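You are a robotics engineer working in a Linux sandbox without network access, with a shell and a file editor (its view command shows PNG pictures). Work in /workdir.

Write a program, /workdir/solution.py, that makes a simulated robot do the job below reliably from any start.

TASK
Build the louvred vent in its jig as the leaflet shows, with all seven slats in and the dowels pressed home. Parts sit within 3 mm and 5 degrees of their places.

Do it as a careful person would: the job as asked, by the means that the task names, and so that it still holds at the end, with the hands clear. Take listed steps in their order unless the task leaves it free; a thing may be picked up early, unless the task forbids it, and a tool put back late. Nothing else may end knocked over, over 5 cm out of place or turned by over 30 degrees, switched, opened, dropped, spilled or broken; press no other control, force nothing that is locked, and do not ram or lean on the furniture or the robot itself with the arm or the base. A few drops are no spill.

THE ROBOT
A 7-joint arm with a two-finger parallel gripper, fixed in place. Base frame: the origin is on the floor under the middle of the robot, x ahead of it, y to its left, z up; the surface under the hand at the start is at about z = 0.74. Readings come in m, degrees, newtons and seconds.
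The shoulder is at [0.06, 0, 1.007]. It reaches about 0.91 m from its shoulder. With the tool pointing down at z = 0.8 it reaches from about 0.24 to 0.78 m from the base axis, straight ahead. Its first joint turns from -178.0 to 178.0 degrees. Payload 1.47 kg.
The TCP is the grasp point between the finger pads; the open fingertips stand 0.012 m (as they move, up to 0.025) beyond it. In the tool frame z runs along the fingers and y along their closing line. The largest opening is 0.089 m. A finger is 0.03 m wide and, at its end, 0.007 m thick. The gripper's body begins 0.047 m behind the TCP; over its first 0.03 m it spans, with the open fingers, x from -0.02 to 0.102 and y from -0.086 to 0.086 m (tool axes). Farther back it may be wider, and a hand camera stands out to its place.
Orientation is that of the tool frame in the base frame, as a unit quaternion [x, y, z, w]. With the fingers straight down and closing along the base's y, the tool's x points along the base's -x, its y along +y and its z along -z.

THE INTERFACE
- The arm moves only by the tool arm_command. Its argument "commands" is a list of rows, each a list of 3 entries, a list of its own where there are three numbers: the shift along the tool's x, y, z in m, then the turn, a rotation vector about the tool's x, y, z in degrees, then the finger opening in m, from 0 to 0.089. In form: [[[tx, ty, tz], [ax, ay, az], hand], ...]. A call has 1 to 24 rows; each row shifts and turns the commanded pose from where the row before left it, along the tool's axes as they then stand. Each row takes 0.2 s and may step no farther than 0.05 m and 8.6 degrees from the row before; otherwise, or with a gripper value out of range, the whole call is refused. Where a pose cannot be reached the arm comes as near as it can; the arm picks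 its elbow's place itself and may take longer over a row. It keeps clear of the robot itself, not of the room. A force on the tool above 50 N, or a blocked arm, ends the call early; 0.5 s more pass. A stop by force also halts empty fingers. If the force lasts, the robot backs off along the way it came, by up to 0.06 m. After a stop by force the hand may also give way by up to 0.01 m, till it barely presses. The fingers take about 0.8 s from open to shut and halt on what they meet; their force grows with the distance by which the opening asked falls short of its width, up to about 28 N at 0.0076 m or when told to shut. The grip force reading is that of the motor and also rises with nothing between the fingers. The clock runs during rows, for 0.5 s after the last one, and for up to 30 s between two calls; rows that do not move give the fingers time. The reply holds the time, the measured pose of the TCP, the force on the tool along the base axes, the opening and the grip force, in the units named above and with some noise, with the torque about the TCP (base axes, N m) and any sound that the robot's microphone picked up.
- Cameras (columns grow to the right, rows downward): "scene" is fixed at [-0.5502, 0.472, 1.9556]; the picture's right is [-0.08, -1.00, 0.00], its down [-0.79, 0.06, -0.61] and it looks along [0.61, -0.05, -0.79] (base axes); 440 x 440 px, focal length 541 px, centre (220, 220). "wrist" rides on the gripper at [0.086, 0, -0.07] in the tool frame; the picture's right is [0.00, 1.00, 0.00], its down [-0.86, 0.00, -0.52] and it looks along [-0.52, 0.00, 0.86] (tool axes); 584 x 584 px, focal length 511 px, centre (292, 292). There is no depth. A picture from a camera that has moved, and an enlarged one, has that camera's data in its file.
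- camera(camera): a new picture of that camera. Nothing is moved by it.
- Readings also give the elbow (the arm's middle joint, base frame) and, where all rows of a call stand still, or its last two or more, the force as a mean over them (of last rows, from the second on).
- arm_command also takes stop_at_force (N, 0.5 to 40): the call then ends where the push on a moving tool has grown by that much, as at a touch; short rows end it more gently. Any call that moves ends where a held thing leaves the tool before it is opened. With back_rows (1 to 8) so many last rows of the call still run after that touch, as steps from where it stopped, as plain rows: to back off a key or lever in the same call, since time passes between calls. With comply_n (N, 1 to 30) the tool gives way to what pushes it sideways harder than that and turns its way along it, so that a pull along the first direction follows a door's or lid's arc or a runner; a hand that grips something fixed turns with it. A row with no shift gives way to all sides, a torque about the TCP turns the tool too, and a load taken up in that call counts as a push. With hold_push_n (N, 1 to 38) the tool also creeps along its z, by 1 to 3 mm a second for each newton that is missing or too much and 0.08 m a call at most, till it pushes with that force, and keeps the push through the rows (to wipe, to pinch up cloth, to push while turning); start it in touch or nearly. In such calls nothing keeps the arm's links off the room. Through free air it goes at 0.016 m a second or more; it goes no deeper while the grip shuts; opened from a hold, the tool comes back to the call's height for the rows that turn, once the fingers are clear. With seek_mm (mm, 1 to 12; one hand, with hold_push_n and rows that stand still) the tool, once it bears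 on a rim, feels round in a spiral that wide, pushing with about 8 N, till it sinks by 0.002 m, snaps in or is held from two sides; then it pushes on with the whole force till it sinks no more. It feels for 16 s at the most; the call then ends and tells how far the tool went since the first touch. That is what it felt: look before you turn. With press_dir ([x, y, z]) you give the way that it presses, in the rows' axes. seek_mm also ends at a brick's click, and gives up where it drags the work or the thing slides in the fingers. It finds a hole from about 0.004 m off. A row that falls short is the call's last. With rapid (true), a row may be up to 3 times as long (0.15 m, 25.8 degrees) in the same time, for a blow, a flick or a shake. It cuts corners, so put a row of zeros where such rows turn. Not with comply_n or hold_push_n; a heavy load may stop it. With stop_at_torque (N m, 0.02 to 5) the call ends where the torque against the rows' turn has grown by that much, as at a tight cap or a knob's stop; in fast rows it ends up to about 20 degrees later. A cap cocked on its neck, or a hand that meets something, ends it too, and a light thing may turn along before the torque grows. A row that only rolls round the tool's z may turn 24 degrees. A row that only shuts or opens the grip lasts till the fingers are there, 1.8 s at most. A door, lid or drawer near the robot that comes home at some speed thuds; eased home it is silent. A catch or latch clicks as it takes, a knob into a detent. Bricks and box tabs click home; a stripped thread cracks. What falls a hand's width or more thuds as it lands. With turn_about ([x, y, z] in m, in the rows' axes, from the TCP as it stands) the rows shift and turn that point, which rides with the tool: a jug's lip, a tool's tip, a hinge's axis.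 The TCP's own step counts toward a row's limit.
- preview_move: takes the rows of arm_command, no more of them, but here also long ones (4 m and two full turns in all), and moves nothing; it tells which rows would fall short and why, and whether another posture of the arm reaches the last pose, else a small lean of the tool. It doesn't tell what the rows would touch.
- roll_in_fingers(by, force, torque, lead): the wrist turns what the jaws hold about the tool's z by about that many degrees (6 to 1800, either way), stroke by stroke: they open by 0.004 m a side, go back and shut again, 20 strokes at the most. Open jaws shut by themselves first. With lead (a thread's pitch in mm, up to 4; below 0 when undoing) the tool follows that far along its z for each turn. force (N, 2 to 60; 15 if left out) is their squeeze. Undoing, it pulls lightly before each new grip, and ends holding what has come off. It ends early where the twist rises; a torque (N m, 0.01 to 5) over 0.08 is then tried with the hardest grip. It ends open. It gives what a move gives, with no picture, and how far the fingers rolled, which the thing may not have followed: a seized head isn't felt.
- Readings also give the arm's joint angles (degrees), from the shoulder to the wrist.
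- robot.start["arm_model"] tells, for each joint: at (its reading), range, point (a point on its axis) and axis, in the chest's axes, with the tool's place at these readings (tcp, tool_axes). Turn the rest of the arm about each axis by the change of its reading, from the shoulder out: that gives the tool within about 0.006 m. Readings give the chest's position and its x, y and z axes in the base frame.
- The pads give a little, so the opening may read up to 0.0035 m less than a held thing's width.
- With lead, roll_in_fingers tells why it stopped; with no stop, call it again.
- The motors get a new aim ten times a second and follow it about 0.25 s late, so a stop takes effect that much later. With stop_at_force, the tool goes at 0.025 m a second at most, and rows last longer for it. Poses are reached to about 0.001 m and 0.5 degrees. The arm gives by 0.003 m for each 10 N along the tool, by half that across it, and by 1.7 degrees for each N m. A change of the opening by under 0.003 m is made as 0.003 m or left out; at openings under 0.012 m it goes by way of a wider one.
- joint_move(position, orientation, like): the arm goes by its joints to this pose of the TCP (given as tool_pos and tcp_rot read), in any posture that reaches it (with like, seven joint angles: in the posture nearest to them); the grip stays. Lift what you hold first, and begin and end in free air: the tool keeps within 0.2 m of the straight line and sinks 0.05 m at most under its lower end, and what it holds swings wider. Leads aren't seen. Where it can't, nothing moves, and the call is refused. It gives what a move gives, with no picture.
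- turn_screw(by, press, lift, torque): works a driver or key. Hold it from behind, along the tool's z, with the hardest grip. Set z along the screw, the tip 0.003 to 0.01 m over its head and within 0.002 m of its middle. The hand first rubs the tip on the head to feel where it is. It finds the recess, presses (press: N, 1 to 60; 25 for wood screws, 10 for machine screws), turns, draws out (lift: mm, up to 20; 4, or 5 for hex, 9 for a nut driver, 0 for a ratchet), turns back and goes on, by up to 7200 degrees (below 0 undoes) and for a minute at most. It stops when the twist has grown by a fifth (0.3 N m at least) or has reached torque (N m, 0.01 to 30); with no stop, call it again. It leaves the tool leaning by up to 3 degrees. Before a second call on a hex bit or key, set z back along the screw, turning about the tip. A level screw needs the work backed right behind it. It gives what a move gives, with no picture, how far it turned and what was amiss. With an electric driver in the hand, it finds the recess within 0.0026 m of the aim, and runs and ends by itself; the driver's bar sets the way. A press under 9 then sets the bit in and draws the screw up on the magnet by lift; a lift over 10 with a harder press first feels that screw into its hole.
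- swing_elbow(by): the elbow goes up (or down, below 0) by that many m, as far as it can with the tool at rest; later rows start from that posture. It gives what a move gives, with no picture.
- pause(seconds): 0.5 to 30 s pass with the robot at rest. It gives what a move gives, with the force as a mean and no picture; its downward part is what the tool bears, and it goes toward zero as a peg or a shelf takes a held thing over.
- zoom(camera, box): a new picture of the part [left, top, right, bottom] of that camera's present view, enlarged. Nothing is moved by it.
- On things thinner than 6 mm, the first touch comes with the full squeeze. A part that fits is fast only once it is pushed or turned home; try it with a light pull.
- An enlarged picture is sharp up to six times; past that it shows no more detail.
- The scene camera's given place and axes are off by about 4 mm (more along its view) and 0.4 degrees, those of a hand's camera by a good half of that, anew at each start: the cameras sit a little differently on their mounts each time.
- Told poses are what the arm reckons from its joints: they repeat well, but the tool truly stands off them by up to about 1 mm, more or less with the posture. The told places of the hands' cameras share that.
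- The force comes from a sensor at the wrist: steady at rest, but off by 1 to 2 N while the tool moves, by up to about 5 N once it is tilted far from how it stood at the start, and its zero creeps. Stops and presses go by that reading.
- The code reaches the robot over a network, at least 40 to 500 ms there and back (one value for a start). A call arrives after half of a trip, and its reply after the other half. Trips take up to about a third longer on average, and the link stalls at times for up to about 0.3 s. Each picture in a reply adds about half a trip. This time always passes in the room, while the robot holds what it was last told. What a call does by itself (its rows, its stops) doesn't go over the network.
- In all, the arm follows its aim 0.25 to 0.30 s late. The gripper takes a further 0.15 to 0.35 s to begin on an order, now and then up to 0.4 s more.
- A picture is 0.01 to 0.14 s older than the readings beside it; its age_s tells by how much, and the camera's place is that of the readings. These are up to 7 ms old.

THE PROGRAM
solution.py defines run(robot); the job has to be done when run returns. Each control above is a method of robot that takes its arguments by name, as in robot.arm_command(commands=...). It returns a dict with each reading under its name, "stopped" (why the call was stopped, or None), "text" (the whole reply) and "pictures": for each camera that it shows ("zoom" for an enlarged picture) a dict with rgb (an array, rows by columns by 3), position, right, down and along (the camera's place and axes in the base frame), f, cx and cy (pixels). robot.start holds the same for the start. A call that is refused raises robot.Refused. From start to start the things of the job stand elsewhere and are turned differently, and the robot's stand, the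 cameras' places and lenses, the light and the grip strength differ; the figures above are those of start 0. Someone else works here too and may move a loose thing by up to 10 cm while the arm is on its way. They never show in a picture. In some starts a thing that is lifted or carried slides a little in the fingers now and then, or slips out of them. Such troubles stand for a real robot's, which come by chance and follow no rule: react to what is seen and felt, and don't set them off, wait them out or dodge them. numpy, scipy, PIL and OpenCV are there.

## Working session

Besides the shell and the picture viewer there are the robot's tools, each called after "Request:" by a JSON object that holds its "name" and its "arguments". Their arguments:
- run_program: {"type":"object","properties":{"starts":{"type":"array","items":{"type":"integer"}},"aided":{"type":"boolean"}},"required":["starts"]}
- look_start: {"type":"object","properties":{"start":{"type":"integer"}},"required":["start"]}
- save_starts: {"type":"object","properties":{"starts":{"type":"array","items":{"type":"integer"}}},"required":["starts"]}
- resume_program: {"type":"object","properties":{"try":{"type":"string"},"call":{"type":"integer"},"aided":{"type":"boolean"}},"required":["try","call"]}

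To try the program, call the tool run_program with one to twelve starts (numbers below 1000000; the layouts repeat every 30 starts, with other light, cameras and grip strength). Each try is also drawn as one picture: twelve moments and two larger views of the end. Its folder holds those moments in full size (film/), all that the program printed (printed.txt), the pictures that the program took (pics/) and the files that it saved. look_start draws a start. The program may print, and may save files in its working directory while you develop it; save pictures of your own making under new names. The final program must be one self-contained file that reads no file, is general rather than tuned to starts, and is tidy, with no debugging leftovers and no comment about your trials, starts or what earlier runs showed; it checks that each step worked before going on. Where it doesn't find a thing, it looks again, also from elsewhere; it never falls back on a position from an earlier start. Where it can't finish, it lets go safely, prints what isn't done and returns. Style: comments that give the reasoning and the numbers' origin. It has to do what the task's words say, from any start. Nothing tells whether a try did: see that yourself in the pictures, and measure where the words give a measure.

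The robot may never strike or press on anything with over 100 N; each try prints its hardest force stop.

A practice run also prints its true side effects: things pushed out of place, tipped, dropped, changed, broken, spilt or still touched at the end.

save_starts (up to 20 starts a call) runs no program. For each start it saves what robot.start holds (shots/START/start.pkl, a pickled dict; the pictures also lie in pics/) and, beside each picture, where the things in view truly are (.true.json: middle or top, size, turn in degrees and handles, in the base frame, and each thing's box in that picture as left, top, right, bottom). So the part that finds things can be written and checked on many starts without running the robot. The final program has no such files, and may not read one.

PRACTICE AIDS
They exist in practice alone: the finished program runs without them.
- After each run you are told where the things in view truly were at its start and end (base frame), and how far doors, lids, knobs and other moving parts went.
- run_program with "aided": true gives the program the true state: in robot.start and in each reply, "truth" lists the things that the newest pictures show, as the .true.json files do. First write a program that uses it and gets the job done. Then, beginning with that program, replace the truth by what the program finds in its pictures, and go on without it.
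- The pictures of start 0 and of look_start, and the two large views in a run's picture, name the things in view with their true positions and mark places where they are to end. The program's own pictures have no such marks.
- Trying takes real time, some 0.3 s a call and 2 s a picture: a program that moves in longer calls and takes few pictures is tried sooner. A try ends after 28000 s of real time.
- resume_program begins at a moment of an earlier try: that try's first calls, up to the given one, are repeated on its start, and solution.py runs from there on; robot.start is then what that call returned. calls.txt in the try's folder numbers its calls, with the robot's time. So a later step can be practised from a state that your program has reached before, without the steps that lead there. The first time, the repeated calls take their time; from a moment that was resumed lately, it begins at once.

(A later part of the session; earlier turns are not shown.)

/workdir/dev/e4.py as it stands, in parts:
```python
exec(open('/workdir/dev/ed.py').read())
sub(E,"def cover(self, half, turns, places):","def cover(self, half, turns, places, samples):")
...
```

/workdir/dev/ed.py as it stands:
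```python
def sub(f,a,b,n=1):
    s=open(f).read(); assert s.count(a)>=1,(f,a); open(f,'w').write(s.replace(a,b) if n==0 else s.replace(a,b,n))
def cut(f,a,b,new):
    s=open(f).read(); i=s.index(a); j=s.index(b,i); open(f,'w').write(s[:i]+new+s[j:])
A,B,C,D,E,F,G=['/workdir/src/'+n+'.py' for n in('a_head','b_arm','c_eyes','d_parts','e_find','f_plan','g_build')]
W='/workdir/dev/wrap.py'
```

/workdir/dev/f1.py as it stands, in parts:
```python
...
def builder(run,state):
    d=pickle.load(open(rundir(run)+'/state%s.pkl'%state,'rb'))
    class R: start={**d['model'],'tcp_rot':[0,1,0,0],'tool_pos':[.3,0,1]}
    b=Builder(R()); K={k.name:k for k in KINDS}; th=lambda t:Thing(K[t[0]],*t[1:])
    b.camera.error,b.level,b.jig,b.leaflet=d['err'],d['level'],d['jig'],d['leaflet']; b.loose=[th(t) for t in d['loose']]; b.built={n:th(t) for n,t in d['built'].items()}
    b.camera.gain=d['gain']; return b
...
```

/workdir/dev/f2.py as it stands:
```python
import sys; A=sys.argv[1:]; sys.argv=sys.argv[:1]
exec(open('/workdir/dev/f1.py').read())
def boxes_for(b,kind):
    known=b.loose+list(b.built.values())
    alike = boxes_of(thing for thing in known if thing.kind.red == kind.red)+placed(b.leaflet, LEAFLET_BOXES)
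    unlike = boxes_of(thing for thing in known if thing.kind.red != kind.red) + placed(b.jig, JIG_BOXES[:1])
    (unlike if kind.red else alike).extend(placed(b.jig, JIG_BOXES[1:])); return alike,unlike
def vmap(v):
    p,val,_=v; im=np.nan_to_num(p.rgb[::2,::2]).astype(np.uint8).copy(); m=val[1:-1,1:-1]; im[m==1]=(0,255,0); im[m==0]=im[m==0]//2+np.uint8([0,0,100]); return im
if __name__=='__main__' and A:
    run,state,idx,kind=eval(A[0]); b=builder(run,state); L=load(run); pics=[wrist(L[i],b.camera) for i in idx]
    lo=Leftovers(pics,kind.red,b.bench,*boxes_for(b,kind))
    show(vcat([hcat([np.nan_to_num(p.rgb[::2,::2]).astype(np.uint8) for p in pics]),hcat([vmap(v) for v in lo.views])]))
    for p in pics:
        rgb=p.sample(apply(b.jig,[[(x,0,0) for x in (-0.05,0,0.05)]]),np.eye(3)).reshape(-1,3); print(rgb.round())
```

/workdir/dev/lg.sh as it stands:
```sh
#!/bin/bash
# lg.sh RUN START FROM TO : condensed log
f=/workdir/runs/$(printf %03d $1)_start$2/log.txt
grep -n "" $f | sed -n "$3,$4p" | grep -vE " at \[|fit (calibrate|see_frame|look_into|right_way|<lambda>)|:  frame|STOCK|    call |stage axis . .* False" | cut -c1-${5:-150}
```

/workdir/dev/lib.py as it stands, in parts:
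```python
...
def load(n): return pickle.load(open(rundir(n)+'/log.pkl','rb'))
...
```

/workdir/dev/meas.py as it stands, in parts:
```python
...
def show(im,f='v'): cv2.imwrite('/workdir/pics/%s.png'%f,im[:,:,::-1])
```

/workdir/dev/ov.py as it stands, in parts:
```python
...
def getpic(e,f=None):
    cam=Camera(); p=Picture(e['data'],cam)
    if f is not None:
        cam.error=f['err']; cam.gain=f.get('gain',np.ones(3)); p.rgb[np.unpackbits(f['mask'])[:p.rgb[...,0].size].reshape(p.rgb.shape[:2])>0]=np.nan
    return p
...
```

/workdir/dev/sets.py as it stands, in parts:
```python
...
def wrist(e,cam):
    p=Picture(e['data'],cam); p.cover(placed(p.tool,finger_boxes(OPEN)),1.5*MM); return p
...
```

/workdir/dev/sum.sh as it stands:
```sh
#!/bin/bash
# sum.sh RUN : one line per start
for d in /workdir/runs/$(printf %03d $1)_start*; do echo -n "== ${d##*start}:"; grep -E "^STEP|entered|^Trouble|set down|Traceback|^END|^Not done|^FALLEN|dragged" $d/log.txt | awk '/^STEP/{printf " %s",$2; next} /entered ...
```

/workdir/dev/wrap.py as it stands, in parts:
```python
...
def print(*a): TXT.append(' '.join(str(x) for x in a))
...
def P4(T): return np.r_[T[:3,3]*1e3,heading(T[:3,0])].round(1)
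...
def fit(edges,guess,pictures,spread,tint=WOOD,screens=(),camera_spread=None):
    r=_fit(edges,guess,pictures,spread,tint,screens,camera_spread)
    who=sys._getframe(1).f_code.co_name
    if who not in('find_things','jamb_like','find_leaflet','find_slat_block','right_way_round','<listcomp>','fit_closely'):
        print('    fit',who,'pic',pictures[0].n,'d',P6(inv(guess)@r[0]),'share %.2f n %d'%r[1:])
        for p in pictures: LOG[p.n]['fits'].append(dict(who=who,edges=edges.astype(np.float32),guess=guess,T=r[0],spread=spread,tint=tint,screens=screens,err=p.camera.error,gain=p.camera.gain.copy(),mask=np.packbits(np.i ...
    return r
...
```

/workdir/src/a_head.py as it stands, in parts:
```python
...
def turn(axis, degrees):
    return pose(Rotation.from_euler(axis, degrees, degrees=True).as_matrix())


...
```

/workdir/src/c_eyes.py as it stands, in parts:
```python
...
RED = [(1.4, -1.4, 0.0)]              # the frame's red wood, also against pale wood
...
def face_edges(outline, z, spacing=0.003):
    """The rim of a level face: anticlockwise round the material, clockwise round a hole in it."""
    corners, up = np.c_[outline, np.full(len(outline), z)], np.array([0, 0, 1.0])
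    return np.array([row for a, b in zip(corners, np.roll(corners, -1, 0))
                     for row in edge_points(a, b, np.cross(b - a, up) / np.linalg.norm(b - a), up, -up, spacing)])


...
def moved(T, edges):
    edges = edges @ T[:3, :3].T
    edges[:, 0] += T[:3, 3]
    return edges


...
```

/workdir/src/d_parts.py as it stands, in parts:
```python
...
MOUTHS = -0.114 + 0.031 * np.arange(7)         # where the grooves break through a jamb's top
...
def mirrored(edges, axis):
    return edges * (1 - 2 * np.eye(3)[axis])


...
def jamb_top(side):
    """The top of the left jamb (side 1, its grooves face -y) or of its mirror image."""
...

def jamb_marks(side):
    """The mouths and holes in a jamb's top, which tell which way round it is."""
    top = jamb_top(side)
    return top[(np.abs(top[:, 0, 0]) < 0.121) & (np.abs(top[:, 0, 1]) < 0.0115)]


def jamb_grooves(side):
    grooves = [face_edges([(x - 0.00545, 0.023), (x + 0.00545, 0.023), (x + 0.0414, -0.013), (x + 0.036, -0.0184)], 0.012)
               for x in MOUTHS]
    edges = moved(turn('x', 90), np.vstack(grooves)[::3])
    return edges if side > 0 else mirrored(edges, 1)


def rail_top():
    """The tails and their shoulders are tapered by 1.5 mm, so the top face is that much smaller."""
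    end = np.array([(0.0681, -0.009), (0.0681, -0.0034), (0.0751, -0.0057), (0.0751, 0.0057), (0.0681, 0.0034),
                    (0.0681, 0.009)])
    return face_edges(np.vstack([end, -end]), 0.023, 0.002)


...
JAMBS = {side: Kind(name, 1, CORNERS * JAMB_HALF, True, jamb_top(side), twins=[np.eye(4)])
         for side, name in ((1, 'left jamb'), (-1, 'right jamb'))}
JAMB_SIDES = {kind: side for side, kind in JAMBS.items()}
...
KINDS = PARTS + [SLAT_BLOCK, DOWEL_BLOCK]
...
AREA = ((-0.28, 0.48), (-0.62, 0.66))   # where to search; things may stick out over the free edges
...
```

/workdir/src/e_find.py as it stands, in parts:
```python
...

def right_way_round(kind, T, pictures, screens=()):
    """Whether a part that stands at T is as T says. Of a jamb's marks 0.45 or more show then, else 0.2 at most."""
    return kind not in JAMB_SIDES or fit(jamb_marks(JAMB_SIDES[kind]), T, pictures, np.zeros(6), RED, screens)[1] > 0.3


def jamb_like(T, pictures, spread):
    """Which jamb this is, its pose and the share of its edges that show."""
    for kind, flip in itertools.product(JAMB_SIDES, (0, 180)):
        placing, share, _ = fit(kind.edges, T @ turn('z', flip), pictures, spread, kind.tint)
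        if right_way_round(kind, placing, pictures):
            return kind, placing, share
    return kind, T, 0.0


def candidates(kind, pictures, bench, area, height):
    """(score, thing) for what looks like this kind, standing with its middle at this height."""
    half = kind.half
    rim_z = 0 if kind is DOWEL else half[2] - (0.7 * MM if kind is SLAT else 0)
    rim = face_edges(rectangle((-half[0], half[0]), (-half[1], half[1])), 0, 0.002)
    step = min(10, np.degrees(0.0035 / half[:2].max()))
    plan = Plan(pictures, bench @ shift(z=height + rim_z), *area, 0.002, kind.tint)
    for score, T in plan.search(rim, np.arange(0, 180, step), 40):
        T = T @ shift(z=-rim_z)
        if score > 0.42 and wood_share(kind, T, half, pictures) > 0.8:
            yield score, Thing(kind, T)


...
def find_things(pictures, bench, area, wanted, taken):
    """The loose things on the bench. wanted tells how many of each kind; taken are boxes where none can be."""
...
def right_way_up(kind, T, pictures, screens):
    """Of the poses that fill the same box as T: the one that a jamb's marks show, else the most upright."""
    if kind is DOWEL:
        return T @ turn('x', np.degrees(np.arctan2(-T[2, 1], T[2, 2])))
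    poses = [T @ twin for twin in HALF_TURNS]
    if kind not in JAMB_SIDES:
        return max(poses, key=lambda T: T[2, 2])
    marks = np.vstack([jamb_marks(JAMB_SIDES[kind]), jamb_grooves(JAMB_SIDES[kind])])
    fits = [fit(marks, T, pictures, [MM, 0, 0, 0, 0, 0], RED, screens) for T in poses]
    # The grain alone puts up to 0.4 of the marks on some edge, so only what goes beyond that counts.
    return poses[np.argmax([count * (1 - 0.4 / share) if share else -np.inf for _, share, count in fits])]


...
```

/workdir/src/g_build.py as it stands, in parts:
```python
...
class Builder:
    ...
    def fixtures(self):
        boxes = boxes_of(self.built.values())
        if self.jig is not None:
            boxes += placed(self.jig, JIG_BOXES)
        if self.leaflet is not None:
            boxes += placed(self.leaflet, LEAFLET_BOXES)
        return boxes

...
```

```bash
cd /workdir && cat > /tmp/c2.py <<'EOF'
import sys; sys.argv=sys.argv[:1]
exec(open('/workdir/dev/f2.py').read())
exec(open('/workdir/dev/ov.py').read().split('if __name__')[0].split('read())')[1])
def marks(side):
    top=jamb_top(side); x,y,z=top[:,0].T; return top[(np.abs(x)<0.121)&(np.abs(y*side+0.008)<0.0035)]
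def four(T,pics,spread):
    out=[]
    for (side,kind),flip in itertools.product(JAMBS.items(),(0,180)):
        P,sh,_=fit(kind.edges,T@turn('z',flip),pics,spread,RED)
        r=fit(marks(side),P,pics,np.zeros(6),RED)
        out.append((r[1],sh,r[2]))
    out.sort(reverse=True); return '%.2f(%d;%.2f)/%.2f(%.2f)'%(out[0][0],out[0][2],out[0][1],out[1][0],out[1][1])
for run in ['23:0','23:2','23:3','23:4','23:5','23:6','23:9','23:11','23:13','23:14','23:15','23:19','21:8','29:6','30:2','30:8','30:11','30:15']:
    b=builder(run,0); L=load(run); pics=[wrist(e,b.camera) for e in L[1:9] if e['data']['rgb'].shape[0]>500]; out=run.ljust(6)
    for t in b.loose:
        if t.kind in JAMB_SIDES: out+=' S '+four(t.pose,pics,[.002,.002,0,0,0,.57])
    for e in L[:45]:
        for f in e['fits']:
            if f['who'] in('see_part','see_seated') and abs(np.abs(f['edges'][:,0,0]).max()-.15)<.001 and abs(np.abs(f['edges'][:,0,1]).max()-.012)<.001 and f['T'][2,2]>.99:
                out+=' %s '%f['who'][4]+four(f['T'],[getpic(e,f)],[.001,.001,0,0,0,.3]); break
    print(out)
EOF
OMP_NUM_THREADS=1 python /tmp/c2.py
```

```text
23:0   S 0.65(52;0.93)/0.00(0.80) S 0.50(63;0.85)/0.00(0.75) s 0.62(35;0.64)/0.00(0.51) s 0.61(34;0.80)/0.00(0.67)
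23:2   S 0.55(52;0.91)/0.00(0.83) S 0.75(60;0.87)/0.00(0.75)
23:3   S 0.27(28;0.58)/0.00(0.53) S 0.39(56;0.55)/0.01(0.52) s 0.64(36;0.70)/0.00(0.57)
23:4   S 0.63(53;0.81)/0.00(0.70) S 0.47(64;0.84)/0.00(0.74) s 0.68(38;0.64)/0.00(0.49) s 0.55(31;0.81)/0.00(0.68)
23:5   S 0.81(87;0.90)/0.00(0.75) S 0.48(50;0.76)/0.00(0.69) s 0.75(42;0.72)/0.00(0.56) s 0.71(40;0.84)/0.00(0.69)
23:6   S 0.60(65;0.89)/0.00(0.78) S 0.59(83;0.91)/0.00(0.78) s 0.62(35;0.69)/0.00(0.55) s 0.55(31;0.76)/0.00(0.63)
23:9   S 0.79(76;0.90)/0.00(0.79) S 0.68(75;0.95)/0.00(0.83) s 0.79(44;0.74)/0.00(0.58)
23:11  S 0.57(55;0.92)/0.00(0.84) S 0.56(63;0.92)/0.00(0.80) s 0.71(40;0.69)/0.00(0.54) s 0.54(30;0.82)/0.00(0.69)
23:13  S 0.83(73;0.97)/0.00(0.83) S 0.78(99;0.96)/0.00(0.81) s 0.68(38;0.74)/0.00(0.59) s 0.66(37;0.83)/0.00(0.69)
23:14  S 0.70(80;0.92)/0.00(0.79) S 0.62(92;0.91)/0.00(0.77) s 0.73(41;0.72)/0.00(0.56) s 0.62(35;0.77)/0.00(0.62)
23:15  S 0.58(63;0.94)/0.00(0.86) S 0.87(98;0.97)/0.00(0.82) s 0.93(52;0.74)/0.00(0.56) s 0.79(44;0.85)/0.00(0.68)
23:19  S 0.79(75;0.96)/0.00(0.85) S 0.55(72;0.90)/0.00(0.81) s 0.71(40;0.65)/0.00(0.50) s 0.62(35;0.82)/0.00(0.68)
21:8   S 0.59(68;0.91)/0.00(0.79) S 0.58(62;0.86)/0.00(0.75) s 0.62(35;0.67)/0.00(0.53) s 0.57(32;0.81)/0.00(0.69)
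29:6   S 0.57(62;0.88)/0.00(0.79) S 0.56(80;0.90)/0.00(0.78) p 0.39(22;0.85)/0.00(0.77) p 0.00(0;0.66)/0.00(0.62) s 0.00(0;0.49)/0.00(0.49) p 0.38(21;0.84)/0.00(0.75) s 0.57(32;0.78)/0.00(0.65) s 0.00(0;0.51)/0.00(0.51) s 0.57(32;0.73)/0.00(0.59)
30:2   S 0.55(52;0.92)/0.00(0.84) S 0.62(55;0.63)/0.04(0.55) p 0.86(38;0.97)/0.00(0.66) p 0.46(26;0.87)/0.00(0.76) s 0.68(38;0.72)/0.00(0.57) p 0.75(42;0.80)/0.02(0.52)
30:8   S 0.58(67;0.91)/0.00(0.80) S 0.00(0;0.92)/0.00(0.92) p 0.70(30;0.89)/0.00(0.63) p 0.82(42;0.93)/0.00(0.65) s 0.59(33;0.65)/0.00(0.53) p 0.00(0;0.00)/0.00(0.00) s 0.55(31;0.68)/0.00(0.55)
30:11  S 0.49(47;0.92)/0.00(0.85) S 0.58(66;0.93)/0.00(0.80) p 0.63(27;0.88)/0.00(0.62) s 0.77(43;0.71)/0.00(0.55) p 0.46(26;0.86)/0.00(0.74) s 0.61(34;0.82)/0.00(0.69)
30:15  S 0.54(56;0.94)/0.00(0.87) S 0.89(101;0.98)/0.00(0.82) p 0.64(27;0.88)/0.00(0.63) s 0.88(49;0.75)/0.00(0.57) p 0.71(40;0.85)/0.00(0.67) s 0.79(44;0.85)/0.00(0.68)
```

```bash
cd /workdir && cat > /tmp/e1.py <<'EOF'
exec(open('/workdir/dev/ed.py').read())
cut(D,'def jamb_marks','def rail_top','''def jamb_mouths(side):
    """The grooves' mouths in a jamb's top, which tell left from right and which way round it is."""
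    top = jamb_top(side)
    return top[(np.abs(top[:, 0, 0]) < 0.121) & (np.abs(top[:, 0, 1] * side + 0.008) < 0.0035)]


def jamb_marks(side):
    """All that tells a jamb's faces apart: the mouths and holes in its top, and the grooves in its side."""
    grooves = [face_edges([(x - 0.00545, 0.023), (x + 0.00545, 0.023), (x + 0.0414, -0.013), (x + 0.036, -0.0184)], 0.012)
               for x in MOUTHS]
    top = jamb_top(1)
    edges = np.vstack([top[(np.abs(top[:, 0, 0]) < 0.121) & (np.abs(top[:, 0, 1]) < 0.0115)],
                       moved(turn('x', 90), np.vstack(grooves)[::3])])
    return edges if side > 0 else mirrored(edges, 1)


''')
cut(E,'def right_way_round','def candidates','''def right_way_round(kind, T, pictures, screens=()):
    """Whether a part that stands at T is as T says. Of a jamb's mouths 0.27 or more show then, else 0.04 at most."""
    return kind not in JAMB_SIDES or fit(jamb_mouths(JAMB_SIDES[kind]), T, pictures, np.zeros(6), RED, screens)[1] > 0.13


def jamb_like(T, pictures, spread):
    """Which jamb this is, its pose and the share of its edges that show."""
    guesses = [(kind, *fit(kind.edges, T @ turn('z', flip), pictures, spread, kind.tint)[:2])
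               for kind, flip in itertools.product(JAMB_SIDES, (0, 180))]
    return max((guess for guess in guesses if right_way_round(*guess[:2], pictures)), key=lambda guess: guess[2],
               default=(JAMBS[1], T, 0.0))


''')
sub(E,'''    marks = np.vstack([jamb_marks(JAMB_SIDES[kind]), jamb_grooves(JAMB_SIDES[kind])])
    fits = [fit(marks, T,''','''    fits = [fit(jamb_marks(JAMB_SIDES[kind]), T,''')
EOF
python /tmp/e1.py; cat > /tmp/c4.py <<'EOF'
import sys; sys.argv=sys.argv[:1]
exec(open('/workdir/dev/f2.py').read())
import json
for run in ['30:2','30:8','30:11','30:15','30:3','23:3','30:9','30:5','30:30']:
    b=builder(run,0); L=load(run); pics=[wrist(e,b.camera) for e in L[1:9] if e['data']['rgb'].shape[0]>500]
    old=[(t.kind.name,P4(t.pose)) for t in b.loose if t.kind in JAMB_SIDES]
    wanted={k:k.count for k in KINDS}
    f=find_things(pics,b.bench,AREA,wanted,b.fixtures())
    print(run,len(f),len(b.loose),[(t.kind.name,P4(t.pose).round()) for t in f if t.kind in JAMB_SIDES],'\n      old',[(n,p.round()) for n,p in old])
EOF
OMP_NUM_THREADS=1 python /tmp/c4.py; dev/sum.sh 30
```

```text
30:2 19 19 [('right jamb', array([487., 515., 763.,   5.])), ('left jamb', array([412., 220., 763.,  -8.]))] 
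      old [('left jamb', array([ 487.,  515.,  763., -175.])), ('right jamb', array([401., 222., 763., 172.]))]
30:8 19 19 [('right jamb', array([194., 563., 763.,  45.])), ('left jamb', array([227., 526., 763.,  47.]))] 
      old [('left jamb', array([ 194.,  563.,  763., -135.])), ('right jamb', array([227., 526., 763.,  47.]))]
30:11 18 19 [('left jamb', array([ 482.,  433.,  763., -168.])), ('right jamb', array([492., 520., 763.,   4.]))] 
      old [('left jamb', array([ 482.,  433.,  763., -168.])), ('right jamb', array([492., 520., 763.,   4.]))]
30:15 19 19 [('left jamb', array([ 480.,  429.,  763., -172.])), ('right jamb', array([477., 528., 763.,  -3.]))] 
      old [('left jamb', array([ 480.,  429.,  763., -172.])), ('right jamb', array([477., 528., 763.,  -3.]))]
30:3 19 19 [('left jamb', array([ 238.,  487.,  763., -141.])), ('right jamb', array([201., 553., 763.,  49.]))] 
      old [('left jamb', array([ 238.,  487.,  763., -141.])), ('right jamb', array([201., 553., 763.,  49.]))]
23:3 19 19 [('left jamb', array([ 238.,  487.,  763., -141.])), ('right jamb', array([201., 553., 763.,  49.]))] 
      old [('left jamb', array([ 238.,  487.,  763., -141.])), ('right jamb', array([201., 553., 763.,  49.]))]
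30:9 19 19 [('left jamb', array([181., 609., 762.,  43.])), ('right jamb', array([ 78., 677., 762.,  39.]))] 
      old [('left jamb', array([181., 609., 762.,  43.])), ('right jamb', array([ 30., 638., 762.,  39.]))]
30:5 19 19 [('left jamb', array([113., 542., 763.,  49.])), ('right jamb', array([ 71., 591., 763.,  43.]))] 
      old [('left jamb', array([113., 542., 763.,  49.])), ('right jamb', array([ 69., 590., 763.,  43.]))]
30:30 19 19 [('left jamb', array([226., 441., 763.,  43.])), ('right jamb', array([ 265.,  621.,  763., -124.]))] 
      old [('left jamb', array([226., 441., 763.,  43.])), ('right jamb', array([ 265.,  621.,  763., -124.]))]
== 11:FF 0xxx 1 2 3 4 5x 6xx 7xx[slat 4 has slid too far in the fingers.]F 7ddxxx[slat 4 is not seen in its place.]F 7dxxxxxxxx[slat 4 does not go in.] 7[slat is not where it was.] 7[slat is not where it was.]FF 7x[part slipped out of the fingers.]F 7[a pose was not reached.]dFF 7[fingers met something beside the slat.] 7[slat is not where it was.] 7[slat is not where it was.][Not done slat 4] END 2002.4
== 15:F 0xxx 1 2 3 4 5x 6 7xxxxx[slat 4 has slid too far in the fingers.]d 7xxxxxxxx[slat 4 does not go in.]d 7 8 9 10 11 12 13 14d 15 16d END 1779.8
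== 2: 0[left jamb is not where it was.] 0 1xxxxxxxx[right jamb does not go in.]d 1xxxxxxxx[right jamb does not go in.]d 1[right jamb is not where it was.] 1xxxxxxxx[right jamb does not go in.]d 1xxxxxxxx[right jamb does not go in.]d 1 2 3[a pose was not reached.] 3[a pose was not reached.] 3[a pose was not reached.] 3[a pose was not reached.] 3[a pose was not reached.] 3[a pose was not reached.] 3[a pose was not reached.] 3[a pose was not reached.] 3[a pose was not reached.] 3[a pose was not reached.][Not done far rail] END 1790.7
== 3: 0 1 2 3 4 5 6 7 8 9 10 11 12 13d 14d 15[part slipped out of the fingers.] 15 16 END 1440.2
== 30:F 0 1 2 3 4 5 6 7 8 9 10 11 12 13d 14d 15 16 END 1158.4
== 5:F 0[left jamb is not where it was.] 0[left jamb is not where it was.] 0[left jamb is not where it was.] 0[part slipped out of the fingers.] 0 1 2 3xx 4 5 6 7 8 9 10[a pose was not reached.]d 10 11 12d 13d 14d 15 16[part slipped out of the fingers.] 16 END 1675.1
== 8:F 0[left jamb is not where it was.] 0 1[right jamb is not where it was.] 1[right jamb is not where it was.]F 1dd[right jamb is not where it was.]F 1dd[right jamb is not where it was.]F 1dd[right jamb is not where it was.]F 1dd[right jamb is not where it was.]F 1d[right jamb is not where it was.]F 1[a pose is out of reach.]F 1dx 2 3 4xxxxxxxx[slat 1 does not go in.]d 4xxxxxxxx[slat 1 does not go in.]d 4xxxxxxxx[slat 1 does not go in.]d 4xx[slat is not seen in the fingers.]d 4xxxxxxxx[slat 1 does not go in.]d 4xxxxxxxx[slat 1 does not go in.]d 4xxxxxxxx[slat 1 does not go in.]d 4xxxxxxx[slat 1 has slid too far in the fingers.]d 4xxxxxxxx[slat 1 does not go in.]d 4xxxxxxxx[slat 1 does not go in.][Not done slat 1]d END 3862.0
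== 9: 0x 1[right jamb is not where it was.]F 1 2[part slipped out of the fingers.]F 2dd 3[part slipped out of the fingers.]F 3dd 4 5 6 7 8 9 10 11 12d 13d[part slipped out of the fingers.] 13 14d 15 16[part slipped out of the fingers.] 16 END 1736.3
```

```bash
cd /workdir && for s in 11 15 30 5 8; do echo == $s; grep -nE "^TAKE|FALLEN|leftovers" runs/030_start$s/log.txt | head -5 | cut -c1-200; done; dev/lg.sh 30 11 1 140
```

```text
== 11
19:TAKE stock pic 11 ['left jamb', 'right jamb']
28:    leftovers 15 pics cover 3.40 (array([496.3, 518.7, 765.3,   3.9]), array([-0.01, -0.06, -1.  ]))
33:    leftovers 19 pics cover 7.78 (array([ 489.3,  519.4,  764.3, -176.2]), array([-0.01, -0.03, -1.  ]))
40:FALLEN right jamb [(array([492.1, 519.8, 762.9,   3.9]), array([0., 0., 1.]))]
41:    leftovers 15 pics cover 2.61 (array([858.2,  15.3, 746.2,   9.2]), array([ 0.  ,  0.96, -0.28]))
== 15
19:TAKE stock pic 11 ['left jamb', 'right jamb']
28:    leftovers 15 pics cover 3.32 (array([476.2, 528.5, 764.3, 177.2]), array([ 0.01, -0.06, -1.  ]))
33:    leftovers 19 pics cover 7.63 (array([475.6, 528.3, 763.6, 177.1]), array([-0.  , -0.01, -1.  ]))
40:FALLEN right jamb [(array([477.2, 528.2, 762.8,  -3.1]), array([0., 0., 1.]))]
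348:TAKE stock pic 72 ['slat']
== 30
20:TAKE stock pic 12 ['left jamb', 'right jamb']
29:    leftovers 16 pics cover 3.74 (array([ 265.5,  620.5,  764. , -123.8]), array([-0.  , -0.04,  1.  ]))
34:    leftovers 20 pics cover 7.98 (array([ 265. ,  620.2,  763.4, -123.8]), array([ 0.  , -0.05,  1.  ]))
41:FALLEN right jamb [(array([ 264.6,  621. ,  762.7, -123.9]), array([0., 0., 1.]))]
== 5
20:TAKE stock pic 12 ['left jamb', 'right jamb']
28:    leftovers 15 pics cover 3.13 (array([ 70.1, 591. , 764.4,  43.1]), array([ 0.01, -0.04,  1.  ]))
33:    leftovers 19 pics cover 7.51 (array([ 72.5, 592.4, 765. ,  42.9]), array([ 0.01, -0.02, -1.  ]))
40:FALLEN right jamb [(array([ 69.5, 590.4, 763.2,  42.9]), array([ 0., -0.,  1.]))]
48:TAKE stock pic 25 ['left jamb']
== 8
20:TAKE stock pic 12 ['left jamb', 'right jamb']
29:    leftovers 16 pics cover 2.94 (array([ 224.1,  523.9,  766.5, -133.1]), array([-0.01, -0.02, -1.  ]))
34:    leftovers 20 pics cover 7.38 (array([ 225.8,  524.8,  764.9, -133.1]), array([-0.01, -0.07, -1.  ]))
41:FALLEN right jamb [(array([227.1, 526.1, 763.2,  47. ]), array([-0.,  0., -1.]))]
49:TAKE stock pic 26 ['left jamb']
10:LEVEL 0.7399
18:JIG [500.8 260.1 751.9   0. ] cam [-0.19  0.64  1.8   0.01 -0.01 -0.02]
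19:TAKE stock pic 11 ['left jamb', 'right jamb']
28:    leftovers 15 pics cover 3.40 (array([496.3, 518.7, 765.3,   3.9]), array([-0.01, -0.06, -1.  ]))
33:    leftovers 19 pics cover 7.78 (array([ 489.3,  519.4,  764.3, -176.2]), array([-0.01, -0.03, -1.  ]))
34:    fit find_fallen pic 1 d [-2.82  0.24  1.97 -1.8   0.27 -0.04] share 0.95 n 2739
35:    fit find_fallen pic 1 d [-0.01  0.    0.02 -0.01  0.01 -0.  ] share 0.95 n 2739
40:FALLEN right jamb [(array([492.1, 519.8, 762.9,   3.9]), array([0., 0., 1.]))]
41:    leftovers 15 pics cover 2.61 (array([858.2,  15.3, 746.2,   9.2]), array([ 0.  ,  0.96, -0.28]))
42:    leftovers 15 pics cover 2.64 (array([859. ,  15.2, 746.4,   8.1]), array([-0.02, -0.96,  0.26]))
43:    fit find_fallen pic 1 d [ 0.73  2.19  0.2  -3.19 -0.72  4.49] share 0.99 n 504
44:    fit find_fallen pic 1 d [ 0.33  0.66  0.02 -2.32  0.53 -0.66] share 1.00 n 512
45:FALLEN dowel [(array([859.8,  16.3, 744.9,   9.2]), array([0., 0., 1.]))]
47:STEP 0 left jamb call 60 t 145.9 real 209
49:    close see_part pic 23 [-0.46 -0.18  0.    0.    0.    0.07]
52:  picked left jamb grip [ -0.    -0.    19.94   0.   180.     0.  ] cost 0.0 w 0.024
54:    grain 0.70 [-0.15  0.26  0.29]
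55:    hold pic 24 True [-0.3  -0.06  0.11  1.53]
60:    grain 0.61 [-0.19 -0.12 -0.4 ]
61:    hold pic 25 True [-0.06 -0.1  -0.14 -0.53]
62:    seat error 6.5 0.5 1.0
63:  entered False aim (0, 0) drift [0. 0. 0. 0.]
65:  backed out True
66:    grain 0.65 [-0.11  0.07  0.06]
67:    hold pic 26 True [ 0.06 -0.03  0.01 -0.08]
72:    grain 0.60 [ 0.   -0.01 -0.41]
73:    hold pic 27 True [ 0.16 -0.11 -0.11 -0.6 ]
74:    seat error 5.8 1.2 1.0
75:  entered False aim (0, 0) drift [0. 0. 0. 0.]
77:  backed out True
78:    grain 0.65 [ 0.15 -0.07 -0.19]
79:    hold pic 28 True [ 0.44 -0.11 -0.25 -0.4 ]
84:    grain 0.57 [-0.61  0.27 -1.4 ]
85:    hold pic 29 True [-0.   -0.1  -0.11 -1.76]
86:    seat error 6.4 3.0 2.2
87:  entered False aim (1.5, 0) drift [0. 0. 0. 0.]
89:  backed out True
90:    grain 0.59 [-0.24  0.25  0.25]
91:    hold pic 30 True [ 0.24  0.02 -0.06 -0.19]
95:    grain 0.62 [ 0.1  -0.06 -0.01]
96:    hold pic 31 True [0.13 0.04 0.2  0.  ]
97:    seat error -0.4 0.9 0.1
98:  entered True aim (-1.5, 0) drift [0. 0. 0. 0.]
102:    fit see_seated pic 32 d [-0.58  0.63 -0.34  0.    0.   -0.01] share 0.79 n 274
103:  checked, left -0.3
104:STEP 1 right jamb call 113 t 262.2 real 349
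106:    close see_part pic 33 [ 0.8   0.18  0.   -0.    0.    0.02]
109:  picked right jamb grip [  0.     0.    19.94 180.     0.     0.  ] cost 0.0 w 0.024
111:    grain 0.85 [-0.9  -6.55  0.5 ]
112:    close see_hold pic 34 None
113:    hold pic 34 True [-0.9  -0.   -6.55  0.5 ]
117:    grain 0.86 [-0.17 -0.15  0.37]
118:    close see_hold pic 35 None
119:    hold pic 35 True [-0.17 -0.   -0.15  0.37]
120:    seat error -0.7 0.3 0.6
121:  entered True aim (0, 0) drift [0. 0. 0. 0.]
126:    fit see_seated pic 36 d [-0.06  0.03 -0.33  0.    0.   -0.06] share 0.92 n 320
127:  checked, left -0.3
128:STEP 2 near rail call 131 t 302.4 real 405
130:    close see_part pic 37 [-0.64  0.13  0.    0.    0.    0.22]
133:  picked end rail grip [-36.31   0.    30.69   0.   168.     0.  ] cost 1.7 w 0.018
135:    grain 0.90 [ 0.64 -0.83 -0.28]
136:    hold pic 38 True [ 0.29 -0.29 -0.87 -0.21]
```

```bash
cd /workdir && dev/sum.sh 23; grep -n "^STEP" runs/030_start15/log.txt | head -12; grep "^JIG" runs/02[39]_start*/log.txt runs/030_start*/log.txt
```

```text
== 0: 0 1 2 3 4 5 6 7 8 9 10 11 12 13d 14d[Not done 14] END 1300.6
== 11: 0 1 2 3 4dddd[Not done 4] END 494.6
== 13: 0 1 2 3 4 5 6 7 8 9 10 11 12 13d 14d 15 16d END 1005.4
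== 14: 0 1 2 3 4 5 6 7 8 9 10 11 12 13 14d 15 16 END 903.9
== 15: 0 1 2 3 4dddd[Not done 4] END 569.4
== 19: 0 1 2 3 4 5 6 7 8 9 10 11 12d 13d 14d 15 16d END 1084.1
== 2: 0[Not done 0] END 372.3
== 3: 0 1[Not done 1] END 479.9
== 4: 0 1 2 3 4 5 6 7 8 9 10 11 12 13 14d 15 16 END 1171.1
== 5: 0 1 2 3 4 5 6 7 8 9 10 11 12d 13d 14d 15 16 END 1131.9
== 6: 0 1 2 3 4 5 6 7 8 9 10 11 12 13 14d 15 16 END 1017.8
== 9: 0 1[Not done 1] END 335.4
42:STEP 0 left jamb call 62 t 161.7 real 215
97:STEP 1 right jamb call 108 t 255.4 real 332
121:STEP 2 near rail call 127 t 298.8 real 384
144:STEP 3 far rail call 145 t 334.8 real 433
169:STEP 4 slat 1 call 172 t 387.2 real 503
192:STEP 5 slat 2 call 195 t 436.0 real 568
226:STEP 6 slat 3 call 224 t 494.3 real 696
249:STEP 7 slat 4 call 245 t 537.0 real 779
358:STEP 7 slat 4 call 418 t 765.5 real 1268
482:STEP 7 slat 4 call 582 t 1020.9 real 1657
504:STEP 8 slat 5 call 603 t 1072.1 real 1714
526:STEP 9 slat 6 call 622 t 1114.1 real 1766
runs/023_start0/log.txt:JIG [346.3 360.7 752.2  44.8] cam [ 1.17 -0.41 -1.32  0.09 -0.   -0.05]
runs/023_start11/log.txt:JIG [500.7 260.1 752.   -0.1] cam [-0.05  0.88  1.66  0.04 -0.03  0.06]
runs/023_start13/log.txt:JIG [346.1 431.5 751.6  45. ] cam [ 0.79  2.22  0.42 -0.09  0.03  0.  ]
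runs/023_start14/log.txt:JIG [275.5 431.1 751.8  44.9] cam [-4.11  0.59  4.42  0.04 -0.07  0.06]
runs/023_start15/log.txt:JIG [500.5 259.6 751.8  -0. ] cam [-0.3   1.03  5.25  0.07 -0.01 -0.01]
runs/023_start19/log.txt:JIG [311.  466.8 751.9  45.2] cam [ 1.57  1.55 -2.83 -0.15 -0.   -0.06]
runs/023_start2/log.txt:JIG [450.4  59.3 752.3  -0.2] cam [ 0.24 -1.25  1.39  0.04 -0.02  0.09]
runs/023_start3/log.txt:JIG [346.  361.  752.3  45.5] cam [ 0.16  0.47 -2.45  0.1   0.14  0.09]
runs/023_start4/log.txt:JIG [346.4 359.2 751.2  45. ] cam [ 0.96  1.6   1.46 -0.19 -0.06 -0.  ]
runs/023_start5/log.txt:JIG [276.4 432.  752.2  44.7] cam [ 0.88  0.38 -2.97 -0.01 -0.14 -0.05]
runs/023_start6/log.txt:JIG [311.5 396.  752.4  45. ] cam [ 1.93 -2.72  1.78  0.08 -0.06 -0.11]
runs/023_start9/log.txt:JIG [274.4 501.4 751.3  44.9] cam [-2.32 -1.5   0.41  0.16 -0.13  0.06]
runs/029_start0/log.txt:JIG [346.5 360.8 751.7  44.9] cam [ 1.27 -1.01 -0.78  0.04  0.   -0.06]
runs/029_start13/log.txt:JIG [346.1 431.5 751.7  45. ] cam [ 0.82  2.16  0.26 -0.12  0.04 -0.01]
runs/029_start4/log.txt:JIG [346.2 359.2 751.2  45. ] cam [ 0.73  1.67  1.14 -0.18 -0.05  0.  ]
runs/029_start6/log.txt:JIG [311.4 396.2 752.4  45. ] cam [ 2.   -2.68  1.85  0.08 -0.09 -0.09]
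runs/030_start11/log.txt:JIG [500.8 260.1 751.9   0. ] cam [-0.19  0.64  1.8   0.01 -0.01 -0.02]
runs/030_start15/log.txt:JIG [500.6 259.5 751.8  -0.1] cam [-0.23  1.01  5.42  0.09 -0.01  0.04]
runs/030_start2/log.txt:JIG [450.4  59.4 752.2  -0.1] cam [ 0.54 -1.13  1.67  0.04 -0.03  0.04]
runs/030_start3/log.txt:JIG [346.  361.2 752.4  45.5] cam [-0.13  0.43 -2.6   0.08  0.15  0.07]
runs/030_start30/log.txt:JIG [346.1 360.7 751.7  44.9] cam [-1.69  2.46  0.01  0.08 -0.06  0.02]
runs/030_start5/log.txt:JIG [276.3 432.  752.2  44.8] cam [ 0.7   0.53 -3.22 -0.   -0.12 -0.08]
runs/030_start8/log.txt:JIG [380.9 395.6 752.2  45. ] cam [-0.02  1.02  2.12  0.11  0.07  0.01]
runs/030_start9/log.txt:JIG [274.6 501.2 751.3  44.9] cam [-2.38 -1.77  0.31  0.12 -0.13  0.05]
```

```bash
cd /workdir && sed -n 169,358p runs/030_start15/log.txt | grep -vE "look_into|  frame|STOCK" | cut -c1-175
```

```text
STEP 4 slat 1 call 172 t 387.2 real 503
    at [466.1  25.6 874.5 -80.6] q [  7  -4  -3 138   0  46  84] off [-0.23  0.12  0.08]
    close see_part pic 45 [-1.47  0.58  0.    0.    0.   -0.01]
    call 178 t 402.1 F [0.6, -0.1, -0.4] M [0.04, 0.07, 0.01] w 0.0168 
    call 180 t 405.6 F [0.4, -0.1, -1.0] M [0.04, 0.05, 0.01] w 0.0067 
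  picked slat grip [-12.    -0.    36.68   0.   180.     0.  ] cost 0.0 w 0.0067
    at [329.9 272.  854.6  90.2] q [ 29 -13  29 158 -78  32  38] off [ 0.12 -0.61 -0.5 ]
    hold pic 46 True [ 0.51  0.22  0.06 -0.16]
    fit see_frame pic 46 d [-0.66 -0.2   0.01  0.    0.   -0.  ] share 0.91 n 288
    call 184 t 414.8 F [0.3, 0.1, -0.3] M [-0.01, 0.02, -0.01] w 0.0067 
    call 185 t 415.6 F [0.5, 0.1, -0.3] M [-0.01, 0.03, -0.01] w 0.0067 
    call 186 t 421.1 F [1.8, -0.1, 2.2] M [0.06, -0.11, -0.05] w 0.0067 
    call 187 t 421.9 F [2.2, 0.1, 2.1] M [0.04, -0.13, -0.04] w 0.0067 
    call 188 t 424.2 F [1.0, 0.0, 0.2] M [0.03, -0.01, -0.03] w 0.0072 
    hold pic 47 True [ 2.85 -0.07  0.53 -0.78]
    seat error 33.5 3.4 0.9
  entered True aim (0, 0) drift [-0.2   0.46  0.47 -0.  ]
    at [500.5 197.7 972.5 -90.1] q [ 23   4   3 110  -6  68 119] off [-0.44  0.48  0.06]
    fit see_seated pic 48 d [ 0.    0.    0.16  0.    0.02 -0.  ] share 1.00 n 70
  checked, left 0.2
STEP 5 slat 2 call 195 t 436.0 real 568
    at [496.4  32.1 874.5 -80.6] q [ 11   1  -6 132   0  47  85] off [-0.04  0.25 -0.52]
    close see_part pic 49 [-1.21  0.33  0.    0.    0.    0.01]
    call 199 t 445.4 F [0.5, 0.0, -0.4] M [0.0, 0.06, 0.02] w 0.0168 
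    call 201 t 448.9 F [0.4, -0.2, -0.9] M [0.04, 0.05, 0.0] w 0.0067 
  picked slat grip [-12.    -0.    36.68   0.   180.     0.  ] cost 0.0 w 0.0067
    at [360.9 271.6 854.7  90.2] q [ 35  -8  17 154 -85  32  39] off [-0.74 -0.09  0.69]
    hold pic 50 True [ 0.74  0.12  0.35 -0.12]
    fit see_frame pic 50 d [-0.64  0.67 -0.12  0.    0.   -0.06] share 0.96 n 301
    call 205 t 458.1 F [0.6, 0.1, -0.4] M [-0.01, 0.02, -0.02] w 0.0067 
    call 206 t 458.9 F [0.5, 0.1, -0.4] M [-0.01, 0.01, -0.02] w 0.0067 
    call 207 t 464.6 F [1.6, 0.4, 1.2] M [-0.04, -0.05, 0.03] w 0.0067 
    call 208 t 465.4 F [1.8, 0.5, 1.1] M [-0.03, -0.07, 0.03] w 0.0067 
    call 209 t 467.9 F [1.9, -0.2, 1.1] M [-0.07, -0.03, 0.03] w 0.0067 
    hold pic 51 True [ 3.68 -0.03  1.14 -1.35]
    seat error 29.9 4.9 1.5
  entered False aim (0, 0) drift [ 0.62  0.54  0.36 -0.04]
    call 211 t 470.9 F [0.7, 0.1, -0.7] M [-0.01, 0.02, -0.01] w 0.0067 
  backed out True
    hold pic 52 True [-3.85  0.04 -0.88  1.04]
    fit see_frame pic 52 d [-0.82  0.71 -0.16  0.    0.   -0.04] share 0.96 n 388
    call 215 t 474.8 F [0.5, 0.1, -0.6] M [-0.02, -0.01, 0.0] w 0.0067 
    call 216 t 480.2 F [2.4, 0.1, 2.3] M [-0.02, -0.14, 0.01] w 0.0067 
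    call 217 t 481.1 F [2.8, 0.1, 2.3] M [-0.01, -0.15, 0.02] w 0.0067 
    call 218 t 483.5 F [1.8, 0.7, 1.9] M [0.01, -0.08, 0.01] w 0.0067 
    hold pic 53 True [ 3.22 -0.13  4.3  -1.42]
    seat error 33.2 3.5 1.5
  entered True aim (0, 0) drift [ 0.67  0.69  0.46 -0.03]
    at [500.5 197.7 972.5 -90.1] q [ 20   5   7 110  -6  68 120] off [-0.39 -0.32  0.47]
    fit see_seated pic 54 d [ 0.    0.    0.24  0.    0.02 -0.  ] share 1.00 n 70
  checked, left 0.2
STEP 6 slat 3 call 224 t 494.3 real 696
    at [527.6  33.  874.5 -80.6] q [  6   7  -2 125   0  48  84] off [ 0.16 -0.27  0.68]
    close see_part pic 55 [-1.26  0.32  0.    0.    0.   -0.04]
    call 228 t 503.2 F [0.7, -0.1, -0.5] M [0.04, 0.09, 0.01] w 0.0163 
    call 230 t 506.7 F [0.6, -0.1, -0.9] M [0.02, 0.09, 0.0] w 0.0067 
  picked slat grip [-12.    -0.    36.68   0.   180.     0.  ] cost 0.0 w 0.0067
    at [392.  271.4 854.2  89.9] q [ 27  -4  21 150 -89  31  38] off [0.44 0.3  0.66]
    hold pic 56 True [ 0.88  0.13 -0.1  -0.27]
    fit see_frame pic 56 d [-0.57  0.62 -0.17  0.    0.   -0.07] share 0.94 n 270
    call 234 t 515.9 F [0.7, 0.1, -0.6] M [-0.01, 0.02, -0.01] w 0.0067 
    call 235 t 516.8 F [0.5, 0.1, -0.6] M [-0.01, 0.0, -0.01] w 0.0067 
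    call 236 t 522.2 F [1.5, 0.1, 1.0] M [0.06, -0.07, 0.0] w 0.0067 
    call 237 t 523.1 F [1.7, 0.2, 0.8] M [0.05, -0.09, -0.02] w 0.0067 
    call 238 t 525.5 F [1.5, 0.0, 0.4] M [0.05, -0.02, -0.04] w 0.0072 
    hold pic 57 True [ 2.86 -0.14  5.2  -0.96]
    seat error 33.3 3.3 1.0
  entered True aim (0, 0) drift [ 0.56  0.52  0.28 -0.05]
    at [500.5 197.7 972.5 -90.1] q [ 19   5   8 110  -6  68 120] off [-0.45 -0.92  1.07]
    fit see_seated pic 58 d [ 0.    0.    0.32 -0.    0.02 -0.  ] share 1.00 n 70
  checked, left 0.3
STEP 7 slat 4 call 245 t 537.0 real 779
    at [558.1  40.2 874.5 -80.6] q [  5  12   0 118   0  50  86] off [-0.11 -0.57  0.88]
    close see_part pic 59 [-0.48  0.37  0.    0.    0.   -0.02]
    call 249 t 546.1 F [0.6, -0.3, -0.4] M [0.06, 0.06, 0.01] w 0.0168 
    call 251 t 549.4 F [0.7, -0.1, -0.9] M [0.02, 0.1, 0.01] w 0.0072 
  picked slat grip [-12.    -0.    36.68   0.   180.     0.  ] cost 0.0 w 0.0067
    at [423.  272.1 854.   90.1] q [ 26   0  18 146 -93  29  38] off [ 0.23 -0.11  1.47]
    hold pic 60 True [-0.19  0.11 -0.1   0.06]
    fit see_frame pic 60 d [-0.53  0.65 -0.1   0.    0.   -0.06] share 0.96 n 220
    call 257 t 560.3 F [0.3, -0.1, -0.6] M [0.0, -0.01, 0.01] w 0.0067 
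    call 258 t 561.2 F [0.4, -0.1, -0.7] M [0.01, -0.02, 0.02] w 0.0067 
    call 259 t 562.0 F [0.4, -0.2, -0.7] M [0.01, -0.02, 0.02] w 0.0067 
    call 260 t 567.5 F [2.0, 0.4, 0.5] M [0.0, -0.13, 0.05] w 0.0067 
    call 261 t 568.3 F [2.3, 0.4, 0.8] M [0.01, -0.14, 0.04] w 0.0067 
    call 262 t 570.8 F [0.4, -0.2, -0.4] M [-0.02, -0.04, 0.01] w 0.0067 
    close see_hold pic 61 None
    hold pic 61 True [ 6.55 -0.    4.61 -5.7 ]
    seat error 33.5 8.1 5.6
  entered False aim (0, 0) drift [ 0.59  0.45  0.31 -0.04]
    call 264 t 574.0 F [0.7, -0.1, -0.7] M [0.0, 0.01, 0.02] w 0.0067 
  backed out True
    hold pic 62 True [0.05 0.01 0.26 0.11]
    fit see_frame pic 62 d [-0.6   0.73 -0.29  0.    0.   -0.08] share 0.97 n 303
    call 269 t 578.7 F [0.5, 0.0, -0.5] M [-0.01, 0.0, 0.02] w 0.0067 
    call 270 t 579.5 F [0.4, -0.1, -0.5] M [0.01, -0.01, 0.03] w 0.0067 
    call 271 t 580.4 F [0.4, -0.2, -0.4] M [0.01, 0.01, 0.04] w 0.0067 
    call 272 t 585.8 F [-2.7, -2.5, 8.4] M [0.42, -0.2, 0.09] w 0.0072 
    call 273 t 586.7 F [-2.3, -2.1, 8.3] M [0.41, -0.2, 0.07] w 0.0072 
    hold pic 63 True [ 1.39  0.02  1.46 -0.04]
    seat error 50.1 2.5 1.2
  entered False aim (0, 0) drift [ 0.66  0.63  0.22 -0.05]
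    call 275 t 588.7 F [0.5, 0.1, -0.6] M [-0.02, -0.01, -0.01] w 0.0072 
  backed out True
    hold pic 64 True [ 0.03 -0.09  0.25  0.11]
    fit see_frame pic 64 d [-0.93  0.72 -0.2   0.    0.   -0.11] share 0.97 n 304
    call 280 t 593.4 F [0.4, 0.0, -0.6] M [-0.01, -0.01, 0.01] w 0.0067 
    call 281 t 594.3 F [0.3, 0.0, -0.6] M [0.0, -0.02, 0.01] w 0.0067 
    call 282 t 595.1 F [0.4, 0.0, -0.6] M [0.0, -0.02, 0.0] w 0.0067 
    call 283 t 600.5 F [-2.7, -3.2, 9.1] M [0.44, -0.23, 0.09] w 0.0072 
    call 284 t 601.4 F [-1.2, -2.3, 7.9] M [0.4, -0.24, 0.04] w 0.0072 
    hold pic 65 True [ 1.66  0.06  1.84 -0.26]
    seat error 50.0 2.5 1.0
  entered False aim (1.5, 0) drift [ 0.62  0.8   0.51 -0.08]
    call 286 t 603.5 F [0.4, 0.2, -0.7] M [-0.03, -0.04, -0.02] w 0.0067 
  backed out True
    hold pic 66 True [-0.13 -0.07  0.51 -0.06]
    fit see_frame pic 66 d [-1.06  0.95  0.    0.    0.   -0.11] share 0.94 n 298
    call 291 t 608.1 F [0.4, 0.0, -0.6] M [0.0, -0.02, 0.0] w 0.0067 
    call 292 t 609.0 F [0.3, 0.0, -0.6] M [0.0, -0.03, 0.0] w 0.0067 
    call 293 t 609.8 F [0.4, -0.1, -0.6] M [0.01, -0.02, 0.01] w 0.0067 
    call 294 t 610.7 F [0.3, 0.1, -0.6] M [-0.01, -0.03, -0.01] w 0.0067 
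    call 295 t 616.1 F [-2.3, -1.8, 8.1] M [0.42, -0.19, 0.08] w 0.0072 
    call 296 t 617.0 F [-2.0, -1.8, 8.0] M [0.42, -0.21, 0.07] w 0.0072 
    hold pic 67 True [ 1.77  0.07  1.88 -0.39]
    seat error 50.4 3.9 0.9
  entered False aim (-1.5, 0) drift [ 0.86  0.75  0.75 -0.08]
    call 298 t 619.0 F [0.5, 0.0, -0.9] M [0.0, -0.03, 0.0] w 0.0067 
  backed out True
    hold pic 68 True [-0.2  -0.07  0.53 -0.15]
    fit see_frame pic 68 d [-0.88  0.7   0.16  0.    0.   -0.07] share 0.94 n 300
    call 303 t 623.7 F [0.4, -0.1, -0.6] M [0.0, -0.01, 0.01] w 0.0067 
    call 304 t 624.6 F [0.4, 0.0, -0.6] M [0.0, 0.0, 0.0] w 0.0067 
    call 305 t 625.4 F [0.5, 0.1, -0.7] M [-0.02, -0.01, -0.01] w 0.0067 
    call 306 t 626.3 F [0.4, 0.1, -0.6] M [-0.01, -0.01, -0.01] w 0.0067 
    call 307 t 631.7 F [-2.2, -3.2, 8.9] M [0.42, -0.22, 0.04] w 0.0072 
    call 308 t 632.6 F [-2.0, -3.0, 8.5] M [0.44, -0.23, 0.08] w 0.0072 
    hold pic 69 True [ 2.27  0.03  6.04 -1.2 ]
    seat error 54.4 3.3 1.3
  entered False aim (0, 1.4) drift [ 0.63  0.51  0.73 -0.05]
    call 310 t 634.5 F [0.7, -0.1, -1.0] M [0.01, -0.01, 0.0] w 0.0067 
  backed out True
    hold pic 70 True [-0.14 -0.05 -0.29 -0.44]
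    fit see_frame pic 70 d [-0.73  0.82  0.13  0.    0.   -0.07] share 0.88 n 271
Trouble: the slat 4 has slid too far in the fingers.
  recover call 315 w 0.0067 [436.1 284.1 840.5  95.3]
    at [559.8  27.4 832.6 -80.6] q [  5  16   1 121 -12  43  95] off [ 0.06 -0.88  1.56]
    call 326 t 652.5 F [0.4, -0.2, -0.8] M [0.03, 0.09, 0.01] w 0.0067 stopped in row 3: the force on the tool changed by as much as was aske
    call 332 t 658.2 F [0.7, 0.6, 0.2] M [0.18, 0.06, -0.02] w 0.0067 stopped in row 3: the force on the tool changed by as much as was aske
    call 335 t 661.3 F [0.1, 0.1, -0.3] M [0.08, 0.1, 0.01] w 0.0067 stopped in row 3: the force on the tool changed by as much as was aske
    call 338 t 664.4 F [1.0, -0.1, -0.4] M [0.07, 0.01, -0.01] w 0.0067 stopped in row 3: the force on the tool changed by as much as was aske
    call 341 t 667.6 F [-0.2, 0.1, 0.1] M [0.14, 0.08, 0.02] w 0.0067 stopped in row 3: the force on the tool changed by as much as was aske
    call 344 t 670.9 F [0.2, 0.4, 0.3] M [0.17, 0.06, 0.01] w 0.0067 stopped in row 3: the force on the tool changed by as much as was aske
    call 348 t 675.0 F [0.5, -0.2, -0.8] M [0.02, 0.07, 0.0] w 0.0067 stopped in row 3: the force on the tool changed by as much as was aske
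    call 352 t 679.0 F [0.6, 0.0, -0.3] M [0.08, 0.06, 0.0] w 0.0067 stopped in row 3: the force on the tool changed by as much as was aske
    call 355 t 682.0 F [0.8, 0.2, 0.0] M [0.11, 0.07, -0.01] w 0.0067 stopped in row 3: the force on the tool changed by as much as was aske
    call 358 t 685.3 F [0.0, 0.1, -0.6] M [0.04, 0.12, 0.0] w 0.0067 stopped in row 3: the force on the tool changed by as much as was aske
    call 361 t 688.2 F [0.5, 0.0, 0.0] M [0.08, 0.05, 0.0] w 0.0067 stopped in row 2: the force on the tool changed by as much as was aske
    call 364 t 691.5 F [0.1, 0.1, -0.3] M [0.03, 0.07, 0.0] w 0.0067 stopped in row 3: the force on the tool changed by as much as was aske
    call 367 t 694.7 F [0.7, 0.3, -0.3] M [0.08, 0.05, 0.0] w 0.0067 stopped in row 2: the force on the tool changed by as much as was aske
    call 370 t 698.0 F [0.1, 0.2, -0.4] M [0.05, 0.07, 0.01] w 0.0067 stopped in row 3: the force on the tool changed by as much as was aske
    call 373 t 701.7 F [0.5, 0.0, -1.0] M [-0.01, 0.07, -0.01] w 0.0067 
    at [560.   28.  832.6 -80.6] q [  6  16   0 120 -12  44  95] off [-0.39 -0.46 -0.22]
    call 382 t 711.5 F [0.6, -0.3, -0.6] M [0.04, 0.07, -0.01] w 0.0067 stopped in row 6: the force on the tool changed by as much as was aske
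    call 385 t 714.9 F [0.6, -0.2, -0.1] M [0.08, 0.09, -0.02] w 0.0067 stopped in row 4: the force on the tool changed by as much as was aske
    call 388 t 718.2 F [0.4, 0.1, -0.1] M [0.08, 0.09, -0.01] w 0.0067 stopped in row 4: the force on the tool changed by as much as was aske
    call 391 t 721.5 F [0.5, 0.1, -0.1] M [0.05, 0.06, 0.0] w 0.0067 stopped in row 4: the force on the tool changed by as much as was aske
    call 394 t 726.6 F [0.6, 0.1, -0.1] M [0.04, 0.07, -0.02] w 0.0067 stopped in row 12: the force on the tool changed by as much as was ask
  set down [560.3  53.6 772.8  99.4]
    call 398 t 733.0 F [0.6, 0.0, -0.7] M [-0.02, 0.09, -0.01] w 0.0128 
TAKE stock pic 72 ['slat']
    at [ 377.6 -181.9 1086.   -29.8] q [ -4 -50 -19 147 -24  52  20] off [-0.62 -0.31  0.28]
    at [ 624.6 -188.9 1086.   -18.5] q [  8   0 -27 109   0  39   0] off [-0.29 -0.09 -0.34]
    at [ 623.4   74.4 1086.     7.5] q [  9  -5  -1 115   0  39   0] off [ 0.44  0.23 -0.14]
    at [ 374.    71.4 1086.    12.8] q [ 12 -58   1 152   1  54  -1] off [ 0.03 -0.36  0.55]
    at [ 384.7  332.9 1086.    45.7] q [ 44 -25   2 134   1  40   0] off [-0.28 -0.32  0.01]
    at [ 628.7  340.1 1086.    30.9] q [35 14 -4 93  2 43 -1] off [ 0.05 -0.14  0.45]
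    at [ 594.   567.9 1081.1   46.7] q [45 34  3 69 -2 36  2] off [-0.01 -0.21  0.21]
    at [ 393.2  607.  1086.    61.2] q [56 20  6 84 -3 45  2] off [-0.39  0.06 -0.29]
STEP 7 slat 4 call 418 t 765.5 real 1268
```

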